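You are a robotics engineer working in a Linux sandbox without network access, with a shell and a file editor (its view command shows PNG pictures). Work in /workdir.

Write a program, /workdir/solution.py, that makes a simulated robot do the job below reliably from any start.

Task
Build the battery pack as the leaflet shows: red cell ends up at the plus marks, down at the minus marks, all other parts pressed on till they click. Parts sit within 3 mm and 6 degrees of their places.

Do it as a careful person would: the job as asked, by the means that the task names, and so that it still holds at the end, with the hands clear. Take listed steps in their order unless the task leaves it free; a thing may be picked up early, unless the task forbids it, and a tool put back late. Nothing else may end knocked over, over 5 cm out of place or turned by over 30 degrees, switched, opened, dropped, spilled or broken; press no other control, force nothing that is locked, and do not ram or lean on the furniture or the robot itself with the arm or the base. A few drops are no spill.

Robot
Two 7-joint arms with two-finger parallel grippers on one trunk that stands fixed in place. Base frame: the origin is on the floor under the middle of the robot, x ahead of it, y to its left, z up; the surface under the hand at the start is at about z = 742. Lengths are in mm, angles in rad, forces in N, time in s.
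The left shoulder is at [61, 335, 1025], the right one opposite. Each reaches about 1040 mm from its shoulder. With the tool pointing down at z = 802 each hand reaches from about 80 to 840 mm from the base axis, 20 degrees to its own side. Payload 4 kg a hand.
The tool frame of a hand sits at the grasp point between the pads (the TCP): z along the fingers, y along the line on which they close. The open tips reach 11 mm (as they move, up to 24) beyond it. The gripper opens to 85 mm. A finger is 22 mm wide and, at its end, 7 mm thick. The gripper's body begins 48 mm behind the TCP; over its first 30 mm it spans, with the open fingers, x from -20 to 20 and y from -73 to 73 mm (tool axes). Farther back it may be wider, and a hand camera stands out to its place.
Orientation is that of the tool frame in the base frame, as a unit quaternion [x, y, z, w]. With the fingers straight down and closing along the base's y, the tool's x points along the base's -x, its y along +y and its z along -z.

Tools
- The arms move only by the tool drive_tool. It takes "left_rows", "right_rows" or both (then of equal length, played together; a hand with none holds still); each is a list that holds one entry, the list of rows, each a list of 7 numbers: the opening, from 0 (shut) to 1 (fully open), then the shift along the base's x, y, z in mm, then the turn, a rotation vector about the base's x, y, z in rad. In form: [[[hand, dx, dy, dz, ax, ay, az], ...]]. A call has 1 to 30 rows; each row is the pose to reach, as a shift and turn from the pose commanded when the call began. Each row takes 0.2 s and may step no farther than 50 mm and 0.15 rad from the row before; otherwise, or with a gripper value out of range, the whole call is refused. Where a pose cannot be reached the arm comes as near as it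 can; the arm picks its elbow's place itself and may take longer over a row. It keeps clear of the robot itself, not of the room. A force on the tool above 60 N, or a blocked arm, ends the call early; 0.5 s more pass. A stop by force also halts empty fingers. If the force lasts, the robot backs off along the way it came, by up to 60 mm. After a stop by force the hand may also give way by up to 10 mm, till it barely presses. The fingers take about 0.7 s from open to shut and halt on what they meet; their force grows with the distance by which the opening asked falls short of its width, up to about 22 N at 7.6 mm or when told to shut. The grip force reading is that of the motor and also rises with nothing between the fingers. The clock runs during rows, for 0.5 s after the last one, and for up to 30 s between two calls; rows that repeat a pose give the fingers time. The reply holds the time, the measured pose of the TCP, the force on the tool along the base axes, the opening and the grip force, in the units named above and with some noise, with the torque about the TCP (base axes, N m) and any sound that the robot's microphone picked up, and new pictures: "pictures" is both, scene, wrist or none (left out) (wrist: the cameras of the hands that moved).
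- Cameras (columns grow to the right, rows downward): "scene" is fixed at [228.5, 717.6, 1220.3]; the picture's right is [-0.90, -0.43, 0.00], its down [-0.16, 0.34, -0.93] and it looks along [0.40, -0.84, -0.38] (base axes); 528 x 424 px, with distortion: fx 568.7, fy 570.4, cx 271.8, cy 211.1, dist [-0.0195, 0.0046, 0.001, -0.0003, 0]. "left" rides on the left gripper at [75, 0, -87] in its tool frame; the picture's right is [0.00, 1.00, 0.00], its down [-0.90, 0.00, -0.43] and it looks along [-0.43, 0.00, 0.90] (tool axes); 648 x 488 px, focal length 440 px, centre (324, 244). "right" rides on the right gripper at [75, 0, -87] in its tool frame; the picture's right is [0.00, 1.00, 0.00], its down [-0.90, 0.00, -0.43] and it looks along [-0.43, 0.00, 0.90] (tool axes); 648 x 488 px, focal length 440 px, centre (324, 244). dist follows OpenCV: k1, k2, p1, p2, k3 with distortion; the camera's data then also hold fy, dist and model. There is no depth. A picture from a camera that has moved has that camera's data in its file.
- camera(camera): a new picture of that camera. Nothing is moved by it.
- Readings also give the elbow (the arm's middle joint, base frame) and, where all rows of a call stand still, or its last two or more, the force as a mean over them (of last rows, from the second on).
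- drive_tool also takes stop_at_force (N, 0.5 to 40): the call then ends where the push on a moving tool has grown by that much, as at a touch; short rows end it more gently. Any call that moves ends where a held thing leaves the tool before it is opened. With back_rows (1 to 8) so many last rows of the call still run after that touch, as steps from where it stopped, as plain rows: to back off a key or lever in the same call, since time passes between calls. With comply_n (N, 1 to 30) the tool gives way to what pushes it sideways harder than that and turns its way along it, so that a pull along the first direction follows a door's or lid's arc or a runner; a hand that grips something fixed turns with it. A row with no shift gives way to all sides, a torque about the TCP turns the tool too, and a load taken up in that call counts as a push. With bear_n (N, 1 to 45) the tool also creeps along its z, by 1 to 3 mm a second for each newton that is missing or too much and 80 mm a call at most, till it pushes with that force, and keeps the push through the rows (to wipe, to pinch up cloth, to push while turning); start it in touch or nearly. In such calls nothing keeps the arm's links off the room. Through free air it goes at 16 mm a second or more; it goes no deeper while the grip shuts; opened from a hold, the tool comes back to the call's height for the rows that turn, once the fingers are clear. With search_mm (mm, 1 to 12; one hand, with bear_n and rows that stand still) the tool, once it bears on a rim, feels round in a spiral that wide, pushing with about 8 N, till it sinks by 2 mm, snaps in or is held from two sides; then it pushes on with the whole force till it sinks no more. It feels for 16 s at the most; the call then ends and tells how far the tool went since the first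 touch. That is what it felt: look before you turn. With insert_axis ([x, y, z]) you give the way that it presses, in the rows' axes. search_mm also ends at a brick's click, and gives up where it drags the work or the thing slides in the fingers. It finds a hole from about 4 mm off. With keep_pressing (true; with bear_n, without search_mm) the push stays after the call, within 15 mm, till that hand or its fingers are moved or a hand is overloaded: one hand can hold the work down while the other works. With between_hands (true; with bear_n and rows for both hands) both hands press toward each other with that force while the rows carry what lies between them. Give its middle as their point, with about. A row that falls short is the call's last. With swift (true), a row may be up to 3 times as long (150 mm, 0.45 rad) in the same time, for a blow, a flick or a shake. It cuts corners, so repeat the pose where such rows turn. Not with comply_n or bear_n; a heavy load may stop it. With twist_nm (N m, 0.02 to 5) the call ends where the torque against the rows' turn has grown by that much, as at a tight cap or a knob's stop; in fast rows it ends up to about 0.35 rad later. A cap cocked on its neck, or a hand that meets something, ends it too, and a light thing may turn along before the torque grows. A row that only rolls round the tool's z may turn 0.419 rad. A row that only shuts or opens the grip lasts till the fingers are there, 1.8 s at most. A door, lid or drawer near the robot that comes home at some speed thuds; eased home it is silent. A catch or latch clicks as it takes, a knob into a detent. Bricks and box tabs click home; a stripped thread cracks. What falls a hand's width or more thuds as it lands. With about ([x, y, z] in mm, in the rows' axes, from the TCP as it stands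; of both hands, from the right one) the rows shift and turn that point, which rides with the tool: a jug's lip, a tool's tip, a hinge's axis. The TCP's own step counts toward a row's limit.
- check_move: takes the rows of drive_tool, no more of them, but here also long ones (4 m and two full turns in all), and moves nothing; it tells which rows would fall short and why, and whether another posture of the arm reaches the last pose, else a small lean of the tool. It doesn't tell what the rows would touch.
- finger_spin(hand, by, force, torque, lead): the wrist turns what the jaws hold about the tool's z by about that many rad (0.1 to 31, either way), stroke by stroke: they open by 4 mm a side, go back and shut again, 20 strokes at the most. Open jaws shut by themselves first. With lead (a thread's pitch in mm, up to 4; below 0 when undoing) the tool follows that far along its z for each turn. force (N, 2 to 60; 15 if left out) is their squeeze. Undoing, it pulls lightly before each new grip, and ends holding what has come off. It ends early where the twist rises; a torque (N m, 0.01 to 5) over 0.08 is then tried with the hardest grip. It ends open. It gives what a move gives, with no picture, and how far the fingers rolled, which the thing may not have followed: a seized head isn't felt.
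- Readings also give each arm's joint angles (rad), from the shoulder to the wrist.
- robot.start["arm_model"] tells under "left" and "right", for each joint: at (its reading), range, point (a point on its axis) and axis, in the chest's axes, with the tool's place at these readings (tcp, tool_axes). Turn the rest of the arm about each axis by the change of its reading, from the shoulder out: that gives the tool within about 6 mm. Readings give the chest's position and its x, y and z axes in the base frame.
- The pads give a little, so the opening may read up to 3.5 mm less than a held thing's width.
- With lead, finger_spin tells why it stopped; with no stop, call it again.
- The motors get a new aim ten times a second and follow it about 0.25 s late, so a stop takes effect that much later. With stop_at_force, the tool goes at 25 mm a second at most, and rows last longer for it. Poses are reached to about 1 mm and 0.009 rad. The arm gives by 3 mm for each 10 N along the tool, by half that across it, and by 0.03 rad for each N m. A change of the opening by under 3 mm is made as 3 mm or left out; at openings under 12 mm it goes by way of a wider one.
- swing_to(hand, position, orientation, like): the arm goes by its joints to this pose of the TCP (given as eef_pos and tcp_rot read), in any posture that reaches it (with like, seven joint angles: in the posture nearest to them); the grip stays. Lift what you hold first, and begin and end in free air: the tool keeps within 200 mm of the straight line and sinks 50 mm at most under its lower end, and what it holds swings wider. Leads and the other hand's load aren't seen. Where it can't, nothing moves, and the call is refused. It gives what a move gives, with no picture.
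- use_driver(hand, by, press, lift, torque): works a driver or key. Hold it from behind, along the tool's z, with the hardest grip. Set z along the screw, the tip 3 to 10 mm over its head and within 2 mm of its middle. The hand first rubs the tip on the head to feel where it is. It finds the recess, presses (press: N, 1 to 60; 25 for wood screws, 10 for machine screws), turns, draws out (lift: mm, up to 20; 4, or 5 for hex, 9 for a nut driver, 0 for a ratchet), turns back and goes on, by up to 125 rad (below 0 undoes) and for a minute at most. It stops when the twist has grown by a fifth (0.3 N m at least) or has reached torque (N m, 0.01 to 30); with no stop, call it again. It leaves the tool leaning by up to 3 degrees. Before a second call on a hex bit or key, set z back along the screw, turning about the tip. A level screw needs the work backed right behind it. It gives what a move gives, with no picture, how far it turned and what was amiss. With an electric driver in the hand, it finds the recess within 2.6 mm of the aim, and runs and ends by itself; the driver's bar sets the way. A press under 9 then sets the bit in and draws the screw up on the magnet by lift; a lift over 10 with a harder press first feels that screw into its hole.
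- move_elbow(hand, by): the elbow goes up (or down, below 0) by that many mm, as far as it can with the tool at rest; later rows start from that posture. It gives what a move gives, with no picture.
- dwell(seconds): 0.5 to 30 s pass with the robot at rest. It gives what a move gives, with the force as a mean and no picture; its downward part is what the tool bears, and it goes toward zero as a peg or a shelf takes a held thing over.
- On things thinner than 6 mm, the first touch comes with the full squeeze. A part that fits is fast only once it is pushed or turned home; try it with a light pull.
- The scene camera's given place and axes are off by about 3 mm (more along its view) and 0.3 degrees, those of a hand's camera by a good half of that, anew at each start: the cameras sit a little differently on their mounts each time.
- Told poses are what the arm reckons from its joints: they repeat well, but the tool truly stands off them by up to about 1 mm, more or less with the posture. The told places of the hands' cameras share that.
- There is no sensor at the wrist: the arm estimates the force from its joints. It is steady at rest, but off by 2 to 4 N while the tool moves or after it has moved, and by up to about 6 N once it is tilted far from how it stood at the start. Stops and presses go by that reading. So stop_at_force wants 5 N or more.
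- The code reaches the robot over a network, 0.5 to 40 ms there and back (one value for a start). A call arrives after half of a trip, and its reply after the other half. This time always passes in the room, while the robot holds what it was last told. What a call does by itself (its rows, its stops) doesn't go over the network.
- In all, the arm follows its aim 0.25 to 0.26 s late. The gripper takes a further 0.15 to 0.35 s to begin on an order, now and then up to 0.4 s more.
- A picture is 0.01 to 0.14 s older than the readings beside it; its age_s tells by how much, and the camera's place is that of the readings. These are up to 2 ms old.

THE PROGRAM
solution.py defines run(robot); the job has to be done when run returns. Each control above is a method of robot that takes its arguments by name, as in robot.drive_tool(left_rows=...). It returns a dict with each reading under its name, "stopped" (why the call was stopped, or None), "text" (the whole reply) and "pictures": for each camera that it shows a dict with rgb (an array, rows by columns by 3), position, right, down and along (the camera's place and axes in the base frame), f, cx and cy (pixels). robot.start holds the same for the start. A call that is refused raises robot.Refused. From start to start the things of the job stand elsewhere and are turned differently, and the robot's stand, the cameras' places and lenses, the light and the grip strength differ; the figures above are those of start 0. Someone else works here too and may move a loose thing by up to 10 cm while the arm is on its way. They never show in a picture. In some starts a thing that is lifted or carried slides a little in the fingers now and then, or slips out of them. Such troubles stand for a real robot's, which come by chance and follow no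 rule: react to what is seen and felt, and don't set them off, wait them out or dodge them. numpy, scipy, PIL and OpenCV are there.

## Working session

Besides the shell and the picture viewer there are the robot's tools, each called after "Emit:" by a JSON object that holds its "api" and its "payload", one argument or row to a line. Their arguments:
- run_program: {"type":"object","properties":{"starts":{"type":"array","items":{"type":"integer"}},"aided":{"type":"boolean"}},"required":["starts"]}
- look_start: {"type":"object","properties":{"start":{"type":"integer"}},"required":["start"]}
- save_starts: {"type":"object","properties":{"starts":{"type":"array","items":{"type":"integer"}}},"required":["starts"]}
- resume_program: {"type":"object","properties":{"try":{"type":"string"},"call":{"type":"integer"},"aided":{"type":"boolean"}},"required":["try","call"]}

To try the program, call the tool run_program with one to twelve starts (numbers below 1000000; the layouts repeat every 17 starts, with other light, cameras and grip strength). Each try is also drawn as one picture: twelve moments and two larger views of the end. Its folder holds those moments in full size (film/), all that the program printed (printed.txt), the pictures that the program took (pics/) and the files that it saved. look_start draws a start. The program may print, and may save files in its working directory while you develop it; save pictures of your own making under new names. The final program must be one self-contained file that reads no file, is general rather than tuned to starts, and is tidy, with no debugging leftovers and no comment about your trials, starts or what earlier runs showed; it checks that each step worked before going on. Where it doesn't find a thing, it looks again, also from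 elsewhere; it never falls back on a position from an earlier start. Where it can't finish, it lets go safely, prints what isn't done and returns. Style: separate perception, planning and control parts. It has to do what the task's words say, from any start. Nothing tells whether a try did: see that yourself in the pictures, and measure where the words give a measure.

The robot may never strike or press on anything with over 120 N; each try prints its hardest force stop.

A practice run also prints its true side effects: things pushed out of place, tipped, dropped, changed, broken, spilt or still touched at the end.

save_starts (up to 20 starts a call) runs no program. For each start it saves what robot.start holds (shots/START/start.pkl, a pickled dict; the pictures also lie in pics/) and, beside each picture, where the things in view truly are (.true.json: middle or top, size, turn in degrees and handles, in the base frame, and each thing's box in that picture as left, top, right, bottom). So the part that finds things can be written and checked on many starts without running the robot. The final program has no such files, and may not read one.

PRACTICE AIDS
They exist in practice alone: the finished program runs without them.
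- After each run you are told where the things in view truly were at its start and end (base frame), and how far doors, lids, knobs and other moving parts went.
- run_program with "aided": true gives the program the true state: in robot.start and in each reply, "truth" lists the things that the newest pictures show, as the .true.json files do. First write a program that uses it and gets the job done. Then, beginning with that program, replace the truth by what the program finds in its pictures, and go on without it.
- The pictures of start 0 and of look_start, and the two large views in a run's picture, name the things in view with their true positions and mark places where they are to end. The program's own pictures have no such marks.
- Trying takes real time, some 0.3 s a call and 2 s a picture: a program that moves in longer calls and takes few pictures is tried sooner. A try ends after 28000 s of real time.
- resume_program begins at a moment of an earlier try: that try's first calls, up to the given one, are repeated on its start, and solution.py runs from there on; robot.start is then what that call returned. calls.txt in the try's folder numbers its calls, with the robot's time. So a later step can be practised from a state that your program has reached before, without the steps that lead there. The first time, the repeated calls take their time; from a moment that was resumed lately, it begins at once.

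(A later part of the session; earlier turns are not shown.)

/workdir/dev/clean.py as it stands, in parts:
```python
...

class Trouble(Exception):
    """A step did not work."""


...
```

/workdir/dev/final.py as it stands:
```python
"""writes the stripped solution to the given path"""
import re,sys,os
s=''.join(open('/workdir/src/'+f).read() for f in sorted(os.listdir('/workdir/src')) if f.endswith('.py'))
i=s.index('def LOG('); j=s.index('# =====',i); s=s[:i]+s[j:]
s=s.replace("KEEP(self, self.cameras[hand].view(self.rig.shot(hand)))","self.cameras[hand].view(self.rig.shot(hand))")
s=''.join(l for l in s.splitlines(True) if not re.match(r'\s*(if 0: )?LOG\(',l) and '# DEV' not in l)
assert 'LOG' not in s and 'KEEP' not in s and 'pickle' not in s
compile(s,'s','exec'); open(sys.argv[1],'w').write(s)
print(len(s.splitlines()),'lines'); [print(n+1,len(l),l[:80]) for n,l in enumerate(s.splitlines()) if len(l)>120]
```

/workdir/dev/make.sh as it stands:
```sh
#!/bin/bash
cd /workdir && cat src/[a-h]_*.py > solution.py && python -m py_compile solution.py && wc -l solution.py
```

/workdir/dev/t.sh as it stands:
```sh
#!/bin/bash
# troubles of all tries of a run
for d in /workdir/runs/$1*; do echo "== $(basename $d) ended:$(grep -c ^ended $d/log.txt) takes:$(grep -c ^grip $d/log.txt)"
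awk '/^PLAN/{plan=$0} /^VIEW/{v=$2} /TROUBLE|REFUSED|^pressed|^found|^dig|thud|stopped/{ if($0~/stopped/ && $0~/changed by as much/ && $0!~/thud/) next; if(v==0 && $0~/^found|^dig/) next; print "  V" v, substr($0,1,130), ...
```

```bash
cd /workdir && cp -r src dev/src_v6 && dev/make.sh; ls runs | tail -3
```

```text
2082 solution.py
042_start36
043_start35
043_start37
```

Emit:
{"api": "run_program", "payload": {
  "starts": [600,601,602,603,604,605],
  "aided": true
}}

```text
start 600: the program ran to its end; ended at 570 s after 263 calls; force stops 0; side effects: none; picture: runs/044_start600/film.png
truly, at the start (base frame, mm): battery pack base middle [352.0, 29.0, 781.0], turned -85.0 degrees; teal battery cell middle [512.0, 22.0, 777.0], turned -100.0 degrees; teal battery cell middle [553.0, 167.0, 781.0], turned -90.0 degrees; teal battery cell middle [593.0, 167.0, 781.0], turned -90.0 degrees; teal battery cell middle [558.0, 86.0, 777.0], turned -45.0 degrees; teal battery cell middle [533.0, 215.0, 781.0], turned -90.0 degrees; teal battery cell middle [573.0, 215.0, 781.0], turned -90.0 degrees; teal battery cell middle [736.0, 171.0, 777.0], turned -6.0 degrees; upper cell holder middle [659.0, 7.0, 751.0], turned -93.0 degrees; blue cell link middle [420.0, -202.0, 751.0], turned -131.0 degrees; blue cell link middle [544.0, -147.0, 753.0], turned -23.0 degrees; blue cell link middle [549.0, -90.0, 753.0], turned 4.0 degrees; red terminal cap middle [511.0, -349.0, 756.0], turned -70.0 degrees; green protection module middle [444.0, -280.0, 751.0], turned 56.0 degrees; orange blade fuse middle [572.0, -247.0, 748.0], turned 17.0 degrees; cell rack middle [573.0, 191.0, 752.0], turned 0.0 degrees
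truly, at the end (base frame, mm): battery pack base middle [351.0, 29.0, 781.0], turned -85.0 degrees; teal battery cell middle [349.0, 56.0, 780.0], turned -102.0 degrees; teal battery cell middle [346.0, 81.0, 780.0], turned -126.0 degrees; teal battery cell middle [343.0, 108.0, 780.0], turned 7.0 degrees; upper cell holder middle [351.0, 30.0, 816.0], turned -85.0 degrees; blue cell link middle [357.0, -35.0, 827.0], turned -85.0 degrees; blue cell link middle [352.0, 17.0, 827.0], turned -85.0 degrees; blue cell link middle [347.0, 69.0, 827.0], turned -85.0 degrees; red terminal cap middle [343.0, 108.0, 830.0], turned -66.0 degrees; green protection module middle [366.0, -127.0, 761.0], turned -85.0 degrees; orange blade fuse middle [337.0, 180.0, 764.0], turned -86.0 degrees
The battery pack is built.

start 601: the program ran to its end; ended at 607 s after 280 calls; force stops 0; side effects: none; picture: runs/044_start601/film.png
truly, at the start (base frame, mm): battery pack base middle [388.0, -23.0, 783.0], turned -113.0 degrees; teal battery cell middle [527.0, 184.0, 781.0], turned -88.0 degrees; teal battery cell middle [576.0, 111.0, 752.0], turned -177.0 degrees; teal battery cell middle [607.0, 186.0, 781.0], turned -88.0 degrees; teal battery cell middle [713.0, 87.0, 777.0], turned 75.0 degrees; teal battery cell middle [546.0, 232.0, 781.0], turned -88.0 degrees; teal battery cell middle [586.0, 233.0, 781.0], turned -88.0 degrees; teal battery cell middle [720.0, 202.0, 777.0], turned -87.0 degrees; upper cell holder middle [668.0, -21.0, 751.0], turned -90.0 degrees; blue cell link middle [417.0, -260.0, 751.0], turned 5.0 degrees; blue cell link middle [582.0, -48.0, 753.0], turned -29.0 degrees; blue cell link middle [781.0, -334.0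, 753.0], turned -160.0 degrees; red terminal cap middle [617.0, -306.0, 756.0], turned 173.0 degrees; green protection module middle [558.0, -303.0, 752.0], turned 4.0 degrees; orange blade fuse middle [568.0, -201.0, 747.0], turned -137.0 degrees; cell rack middle [587.0, 209.0, 752.0], turned 2.0 degrees
truly, at the end (base frame, mm): battery pack base middle [389.0, -23.0, 783.0], turned -113.0 degrees; teal battery cell middle [420.0, 50.0, 782.0], turned -69.0 degrees; teal battery cell middle [359.0, -94.0, 781.0], turned 179.0 degrees; teal battery cell middle [410.0, 26.0, 781.0], turned -71.0 degrees; teal battery cell middle [379.0, -46.0, 781.0], turned 57.0 degrees; teal battery cell middle [390.0, -22.0, 781.0], turned -49.0 degrees; teal battery cell middle [369.0, -71.0, 781.0], turned -97.0 degrees; teal battery cell middle [399.0, 2.0, 781.0], turned -121.0 degrees; upper cell holder middle [389.0, -22.0, 817.0], turned -113.0 degrees; blue cell link middle [404.0, 13.0, 828.0], turned 67.0 degrees; blue cell link middle [384.0, -35.0, 828.0], turned 67.0 degrees; blue cell link middle [364.0, -83.0, 827.0], turned -113.0 degrees; red terminal cap middle [419.0, 49.0, 831.0], turned -169.0 degrees; green protection module middle [329.0, -168.0, 761.0], turned -113.0 degrees; orange blade fuse middle [447.0, 116.0, 766.0], turned 67.0 degrees
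The battery pack is built.

start 602: the program ran to its end; ended at 563 s after 263 calls; force stops 0; side effects: none; picture: runs/044_start602/film.png
truly, at the start (base frame, mm): battery pack base middle [585.0, -189.0, 783.0], turned -91.0 degrees; teal battery cell middle [300.0, -46.0, 775.0], turned 148.0 degrees; teal battery cell middle [553.0, 67.0, 781.0], turned -90.0 degrees; teal battery cell middle [593.0, 67.0, 781.0], turned -90.0 degrees; teal battery cell middle [643.0, 25.0, 777.0], turned 4.0 degrees; teal battery cell middle [533.0, 115.0, 781.0], turned -90.0 degrees; teal battery cell middle [573.0, 115.0, 781.0], turned -90.0 degrees; teal battery cell middle [659.0, 178.0, 777.0], turned -107.0 degrees; upper cell holder middle [684.0, -138.0, 751.0], turned -91.0 degrees; blue cell link middle [690.0, -473.0, 753.0], turned 62.0 degrees; blue cell link middle [482.0, -483.0, 753.0], turned 90.0 degrees; blue cell link middle [557.0, -468.0, 753.0], turned 89.0 degrees; red terminal cap middle [626.0, -476.0, 756.0], turned 77.0 degrees; green protection module middle [490.0, -158.0, 752.0], turned 163.0 degrees; orange blade fuse middle [812.0, -471.0, 747.0], turned 45.0 degrees; bus tap base middle [548.0, 499.0, 782.0], turned -90.0 degrees
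truly, at the end (base frame, mm): battery pack base middle [585.0, -189.0, 783.0], turned -91.0 degrees; teal battery cell middle [586.0, -162.0, 782.0], turned 125.0 degrees; teal battery cell middle [587.0, -111.0, 782.0], turned -168.0 degrees; teal battery cell middle [586.0, -136.0, 782.0], turned -97.0 degrees; teal battery cell middle [585.0, -215.0, 782.0], turned -11.0 degrees; teal battery cell middle [586.0, -189.0, 782.0], turned -143.0 degrees; teal battery cell middle [585.0, -241.0, 782.0], turned -118.0 degrees; teal battery cell middle [584.0, -266.0, 782.0], turned 119.0 degrees; upper cell holder middle [585.0, -188.0, 818.0], turned -91.0 degrees; blue cell link middle [586.0, -149.0, 829.0], turned 90.0 degrees; blue cell link middle [584.0, -253.0, 829.0], turned 89.0 degrees; blue cell link middle [585.0, -201.0, 829.0], turned 89.0 degrees; red terminal cap middle [587.0, -110.0, 832.0], turned 75.0 degrees; green protection module middle [583.0, -346.0, 763.0], turned -91.0 degrees; orange blade fuse middle [587.0, -38.0, 766.0], turned 89.0 degrees
The battery pack is built.

start 603: the program ran to its end; ended at 869 s after 348 calls; force stops 0; side effects: none; picture: runs/044_start603/film.png
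truly, at the start (base frame, mm): battery pack base middle [568.0, -172.0, 783.0], turned -90.0 degrees; teal battery cell middle [496.0, 7.0, 777.0], turned -129.0 degrees; teal battery cell middle [561.0, 64.0, 781.0], turned -92.0 degrees; teal battery cell middle [601.0, 63.0, 781.0], turned -92.0 degrees; teal battery cell middle [700.0, 47.0, 766.0], turned -125.0 degrees; teal battery cell middle [543.0, 112.0, 781.0], turned -92.0 degrees; teal battery cell middle [583.0, 111.0, 781.0], turned -92.0 degrees; teal battery cell middle [713.0, 105.0, 752.0], turned 85.0 degrees; upper cell holder middle [371.0, -83.0, 750.0], turned -4.0 degrees; blue cell link middle [682.0, -496.0, 753.0], turned 24.0 degrees; blue cell link middle [404.0, -212.0, 751.0], turned -168.0 degrees; blue cell link middle [521.0, -438.0, 753.0], turned 57.0 degrees; red terminal cap middle [411.0, -384.0, 754.0], turned -4.0 degrees; green protection module middle [637.0, -429.0, 752.0], turned 47.0 degrees; orange blade fuse middle [495.0, -360.0, 747.0], turned -50.0 degrees; cell rack middle [582.0, 87.0, 752.0], turned -2.0 degrees
truly, at the end (base frame, mm): battery pack base middle [569.0, -172.0, 783.0], turned -90.0 degrees; teal battery cell middle [569.0, -93.0, 782.0], turned -63.0 degrees; teal battery cell middle [569.0, -146.0, 782.0], turned -101.0 degrees; teal battery cell middle [569.0, -172.0, 782.0], turned -103.0 degrees; teal battery cell middle [569.0, -249.0, 782.0], turned -117.0 degrees; teal battery cell middle [569.0, -120.0, 782.0], turned -144.0 degrees; teal battery cell middle [569.0, -223.0, 782.0], turned -112.0 degrees; teal battery cell middle [569.0, -198.0, 782.0], turned -56.0 degrees; upper cell holder middle [569.0, -171.0, 818.0], turned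 -90.0 degrees; blue cell link middle [569.0, -184.0, 829.0], turned 90.0 degrees; blue cell link middle [569.0, -236.0, 829.0], turned -90.0 degrees; blue cell link middle [569.0, -132.0, 829.0], turned 90.0 degrees; red terminal cap middle [569.0, -93.0, 832.0], turned 21.0 degrees; green protection module middle [569.0, -329.0, 763.0], turned -90.0 degrees; orange blade fuse middle [569.0, -22.0, 766.0], turned 90.0 degrees
The battery pack is built.

start 604: the program ran to its end; ended at 660 s after 292 calls; force stops 0; side effects: none; picture: runs/044_start604/film.png
truly, at the start (base frame, mm): battery pack base middle [397.0, -73.0, 783.0], turned -19.0 degrees; teal battery cell middle [583.0, 61.0, 777.0], turned -97.0 degrees; teal battery cell middle [556.0, 187.0, 781.0], turned -89.0 degrees; teal battery cell middle [596.0, 187.0, 781.0], turned -89.0 degrees; teal battery cell middle [703.0, 184.0, 752.0], turned 95.0 degrees; teal battery cell middle [535.0, 235.0, 781.0], turned -89.0 degrees; teal battery cell middle [575.0, 235.0, 781.0], turned -89.0 degrees; teal battery cell middle [646.0, 234.0, 781.0], turned 146.0 degrees; upper cell holder middle [634.0, -11.0, 751.0], turned -93.0 degrees; blue cell link middle [750.0, -314.0, 753.0], turned 90.0 degrees; blue cell link middle [396.0, -237.0, 751.0], turned 169.0 degrees; blue cell link middle [467.0, -297.0, 753.0], turned -45.0 degrees; red terminal cap middle [580.0, -347.0, 756.0], turned 111.0 degrees; green protection module middle [833.0, -301.0, 752.0], turned -85.0 degrees; orange blade fuse middle [627.0, -192.0, 747.0], turned -40.0 degrees; cell rack middle [576.0, 211.0, 752.0], turned 1.0 degrees
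truly, at the end (base frame, mm): battery pack base middle [398.0, -73.0, 783.0], turned -19.0 degrees; teal battery cell middle [324.0, -47.0, 781.0], turned -108.0 degrees; teal battery cell middle [422.0, -81.0, 781.0], turned -108.0 degrees; teal battery cell middle [349.0, -55.0, 781.0], turned -157.0 degrees; teal battery cell middle [471.0, -99.0, 782.0], turned -148.0 degrees; teal battery cell middle [446.0, -90.0, 781.0], turned -130.0 degrees; teal battery cell middle [397.0, -73.0, 781.0], turned -141.0 degrees; teal battery cell middle [373.0, -64.0, 781.0], turned 100.0 degrees; upper cell holder middle [397.0, -73.0, 817.0], turned -19.0 degrees; blue cell link middle [459.0, -94.0, 828.0], turned 161.0 degrees; blue cell link middle [409.0, -77.0, 828.0], turned 161.0 degrees; blue cell link middle [360.0, -60.0, 828.0], turned -19.0 degrees; red terminal cap middle [323.0, -47.0, 830.0], turned 156.0 degrees; green protection module middle [547.0, -125.0, 763.0], turned -19.0 degrees; orange blade fuse middle [256.0, -23.0, 764.0], turned -19.0 degrees
The battery pack is built.

start 605: the program ran to its end; ended at 542 s after 262 calls; force stops 0; side effects: none; picture: runs/044_start605/film.png
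truly, at the start (base frame, mm): battery pack base middle [545.0, -90.0, 783.0], turned -96.0 degrees; teal battery cell middle [500.0, 147.0, 781.0], turned -89.0 degrees; teal battery cell middle [540.0, 147.0, 781.0], turned -89.0 degrees; teal battery cell middle [580.0, 148.0, 781.0], turned -89.0 degrees; teal battery cell middle [686.0, 163.0, 777.0], turned 154.0 degrees; teal battery cell middle [519.0, 195.0, 781.0], turned -89.0 degrees; teal battery cell middle [559.0, 195.0, 781.0], turned -89.0 degrees; teal battery cell middle [717.0, 247.0, 777.0], turned -22.0 degrees; upper cell holder middle [663.0, -14.0, 751.0], turned -83.0 degrees; blue cell link middle [610.0, -332.0, 753.0], turned 126.0 degrees; blue cell link middle [532.0, -345.0, 753.0], turned -81.0 degrees; blue cell link middle [381.0, -153.0, 751.0], turned -170.0 degrees; red terminal cap middle [421.0, -253.0, 754.0], turned 161.0 degrees; green protection module middle [430.0, 39.0, 750.0], turned -31.0 degrees; orange blade fuse middle [768.0, -308.0, 747.0], turned 75.0 degrees; fuse stand middle [673.0, -227.0, 750.0], turned 0.0 degrees
truly, at the end (base frame, mm): battery pack base middle [546.0, -89.0, 783.0], turned -96.0 degrees; teal battery cell middle [549.0, -63.0, 782.0], turned -104.0 degrees; teal battery cell middle [538.0, -166.0, 782.0], turned -165.0 degrees; teal battery cell middle [551.0, -37.0, 782.0], turned -57.0 degrees; teal battery cell middle [554.0, -10.0, 782.0], turned -176.0 degrees; teal battery cell middle [546.0, -89.0, 782.0], turned -149.0 degrees; teal battery cell middle [541.0, -140.0, 782.0], turned -124.0 degrees; teal battery cell middle [543.0, -114.0, 782.0], turned -57.0 degrees; upper cell holder middle [546.0, -88.0, 818.0],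 turned -96.0 degrees; blue cell link middle [539.0, -153.0, 829.0], turned 84.0 degrees; blue cell link middle [550.0, -50.0, 829.0], turned -96.0 degrees; blue cell link middle [544.0, -101.0, 829.0], turned -96.0 degrees; red terminal cap middle [554.0, -11.0, 832.0], turned 117.0 degrees; green protection module middle [530.0, -245.0, 763.0], turned -96.0 degrees; orange blade fuse middle [561.0, 61.0, 766.0], turned 85.0 degrees
The battery pack is built.
```

```bash
cd /workdir && dev/t.sh 044 | cut -c1-170; python dev/final.py dev/clean.py; grep -n -i -E "trial|start [0-9]|layout|debug|TODO|earlier run|truth|open\(" dev/clean.py; python - <<'EOF'
import re
s=open('/workdir/dev/clean.py').read()
print(re.findall(r'\n{4,}',s), [n+1 for n,l in enumerate(s.splitlines()) if l!=l.rstrip()])
print(s[s.index('class Trouble')-200:s.index('class Trouble')+400])
EOF
```

```text
== 044_start600 ended:16 takes:15
== 044_start601 ended:14 takes:17
 V23 call 249.3 stopped in row 6 (left hand): the held thing left the tool; the commanded pose is now the measured one [] 
 V23 TROUBLE the cell slipped out of the hand <cell 4 (red end down) [586. 234. 781.] left seats 1.3 19
 V25 dig cell 14 [594. 243. 789.] 1.0 
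 V25 found cell [594. 243. 788.] up [0.3 -0.28 -0.91] 
 V30 TROUBLE the fingers missed the cell <cell 6 (red end down) [594. 243. 788.] left seats 3.5 19
 V32 found cell [593. 243. 785.] up [0.39 0.09 -0.91] 
== 044_start602 ended:15 takes:15
== 044_start603 ended:14 takes:21
 V17 call 274.2 stopped (left hand): the held thing left the tool; the commanded pose is now the measured one [] 
 V17 TROUBLE the cell slipped out of the hand <cell 7 (red end up) [388. 48. 751.] left seats 15.6 9
 V19 found cell [456. -17. 751.] up [0. 1. 0.] 
 V46 call 543.0 stopped (right hand): the held thing left the tool; the commanded pose is now the measured one ['heard: thud'] 
 V46 TROUBLE the link slipped out of the hand <the link on cells 4 and 5 [404. -212. 751.] right seats 0.2 11
 V48 dig link 13 [515. -197. 756.] 0.82 
 V48 found link [525. -203. 758.] up [-0.13 -0.96 0.25] 
== 044_start604 ended:14 takes:16
 V7 found rack [576. 214. 752.] up [-0. -0. 1.] 
 V22 REFUSED [1.342 0.684 -0.031 1.958 1.292 0.826 0.696] [1.02 0.38 0. 2.11 1.25 0.88 -2.4 ] 
 V22 call 252.8 stopped (right hand): the held thing left the tool; the commanded pose is now the measured one ['heard: thud'] 
 V22 TROUBLE the cell slipped out of the hand <cell 7 (red end up) [396. 80. 751.] right seats 17.9 9
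 V24 found cell [406. 85. 751.] up [0. 1. 0.] 
 V25 REFUSED [1.326 0.88 -0.028 1.461 0.836 1.22 0.82 ] [1.02 0.38 0. 2.11 1.25 0.88 -2.39] 
== 044_start605 ended:14 takes:15
2041 lines
[] []
arse.csgraph import dijkstra
from scipy.spatial.transform import Rotation

HANDS = ("left", "right")
UP = np.array([0.0, 0.0, 1.0])
TABLE_Z = 741.0     # between the bare top and the 2 mm mat on it


class Trouble(Exception):
    """A step did not work."""


# ======================================================================================
# Geometry
# ======================================================================================

def pose(position=(0, 0, 0), rotation=np.eye(3)):
    result = np.eye(4)
    result[:3, :3] = rotation
    result[:3, 3] = position
    return result
```

View /workdir/runs/044_start603/film.png

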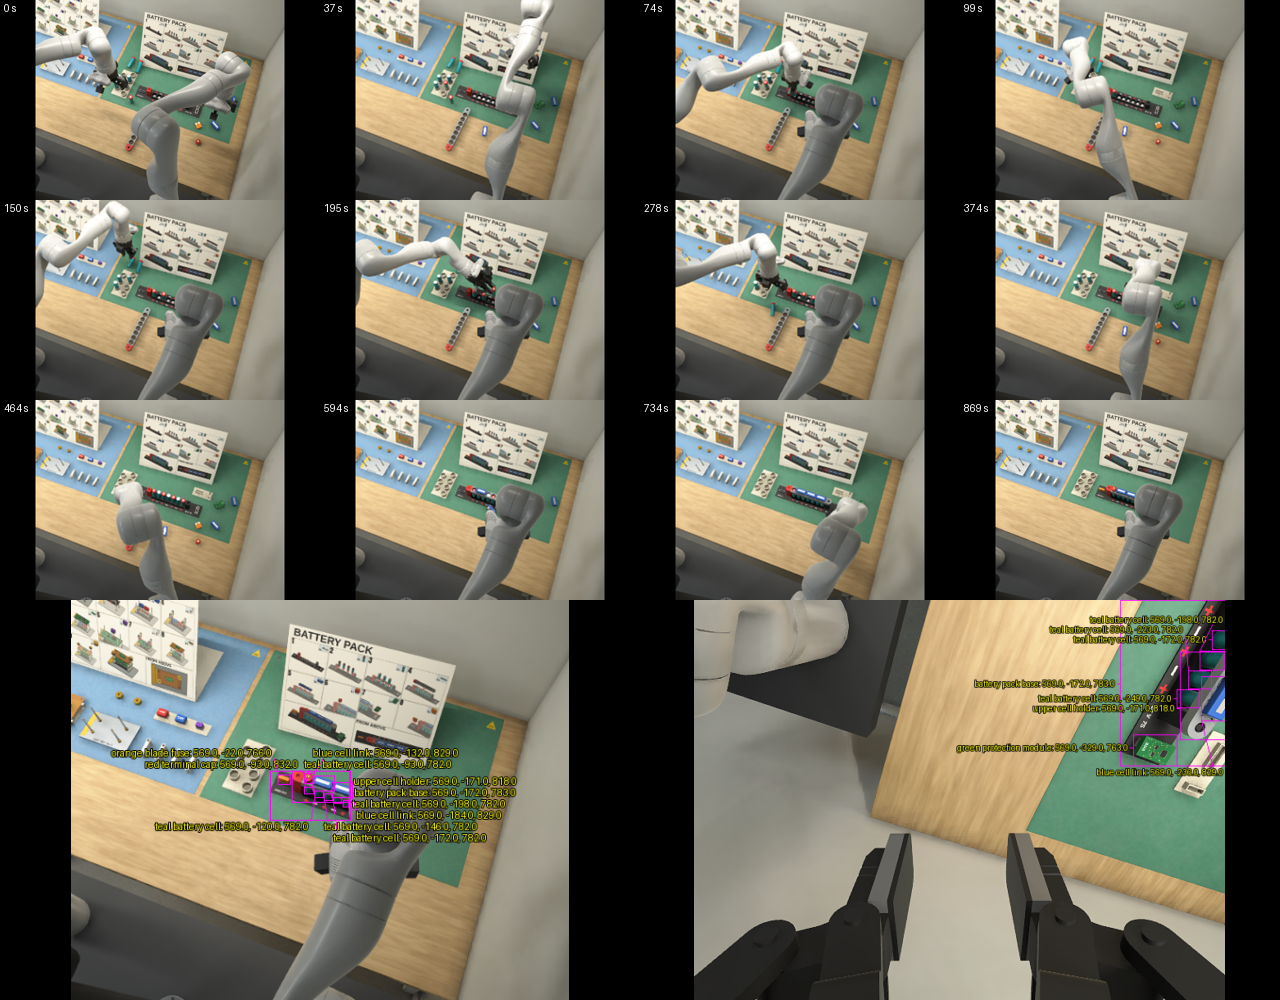

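```bash
cd /workdir && python dev/final.py solution.py && md5sum solution.py && cp solution.py dev/final_v6.py; ls runs | sed 's/.*start//' | sort -n | uniq | tail -8 | tr '\n' ' '
```

```text
2041 lines
aa7f67ce0d1378fb342254f5c9ed9ee3  solution.py
189 216 600 601 602 603 604 605 
```

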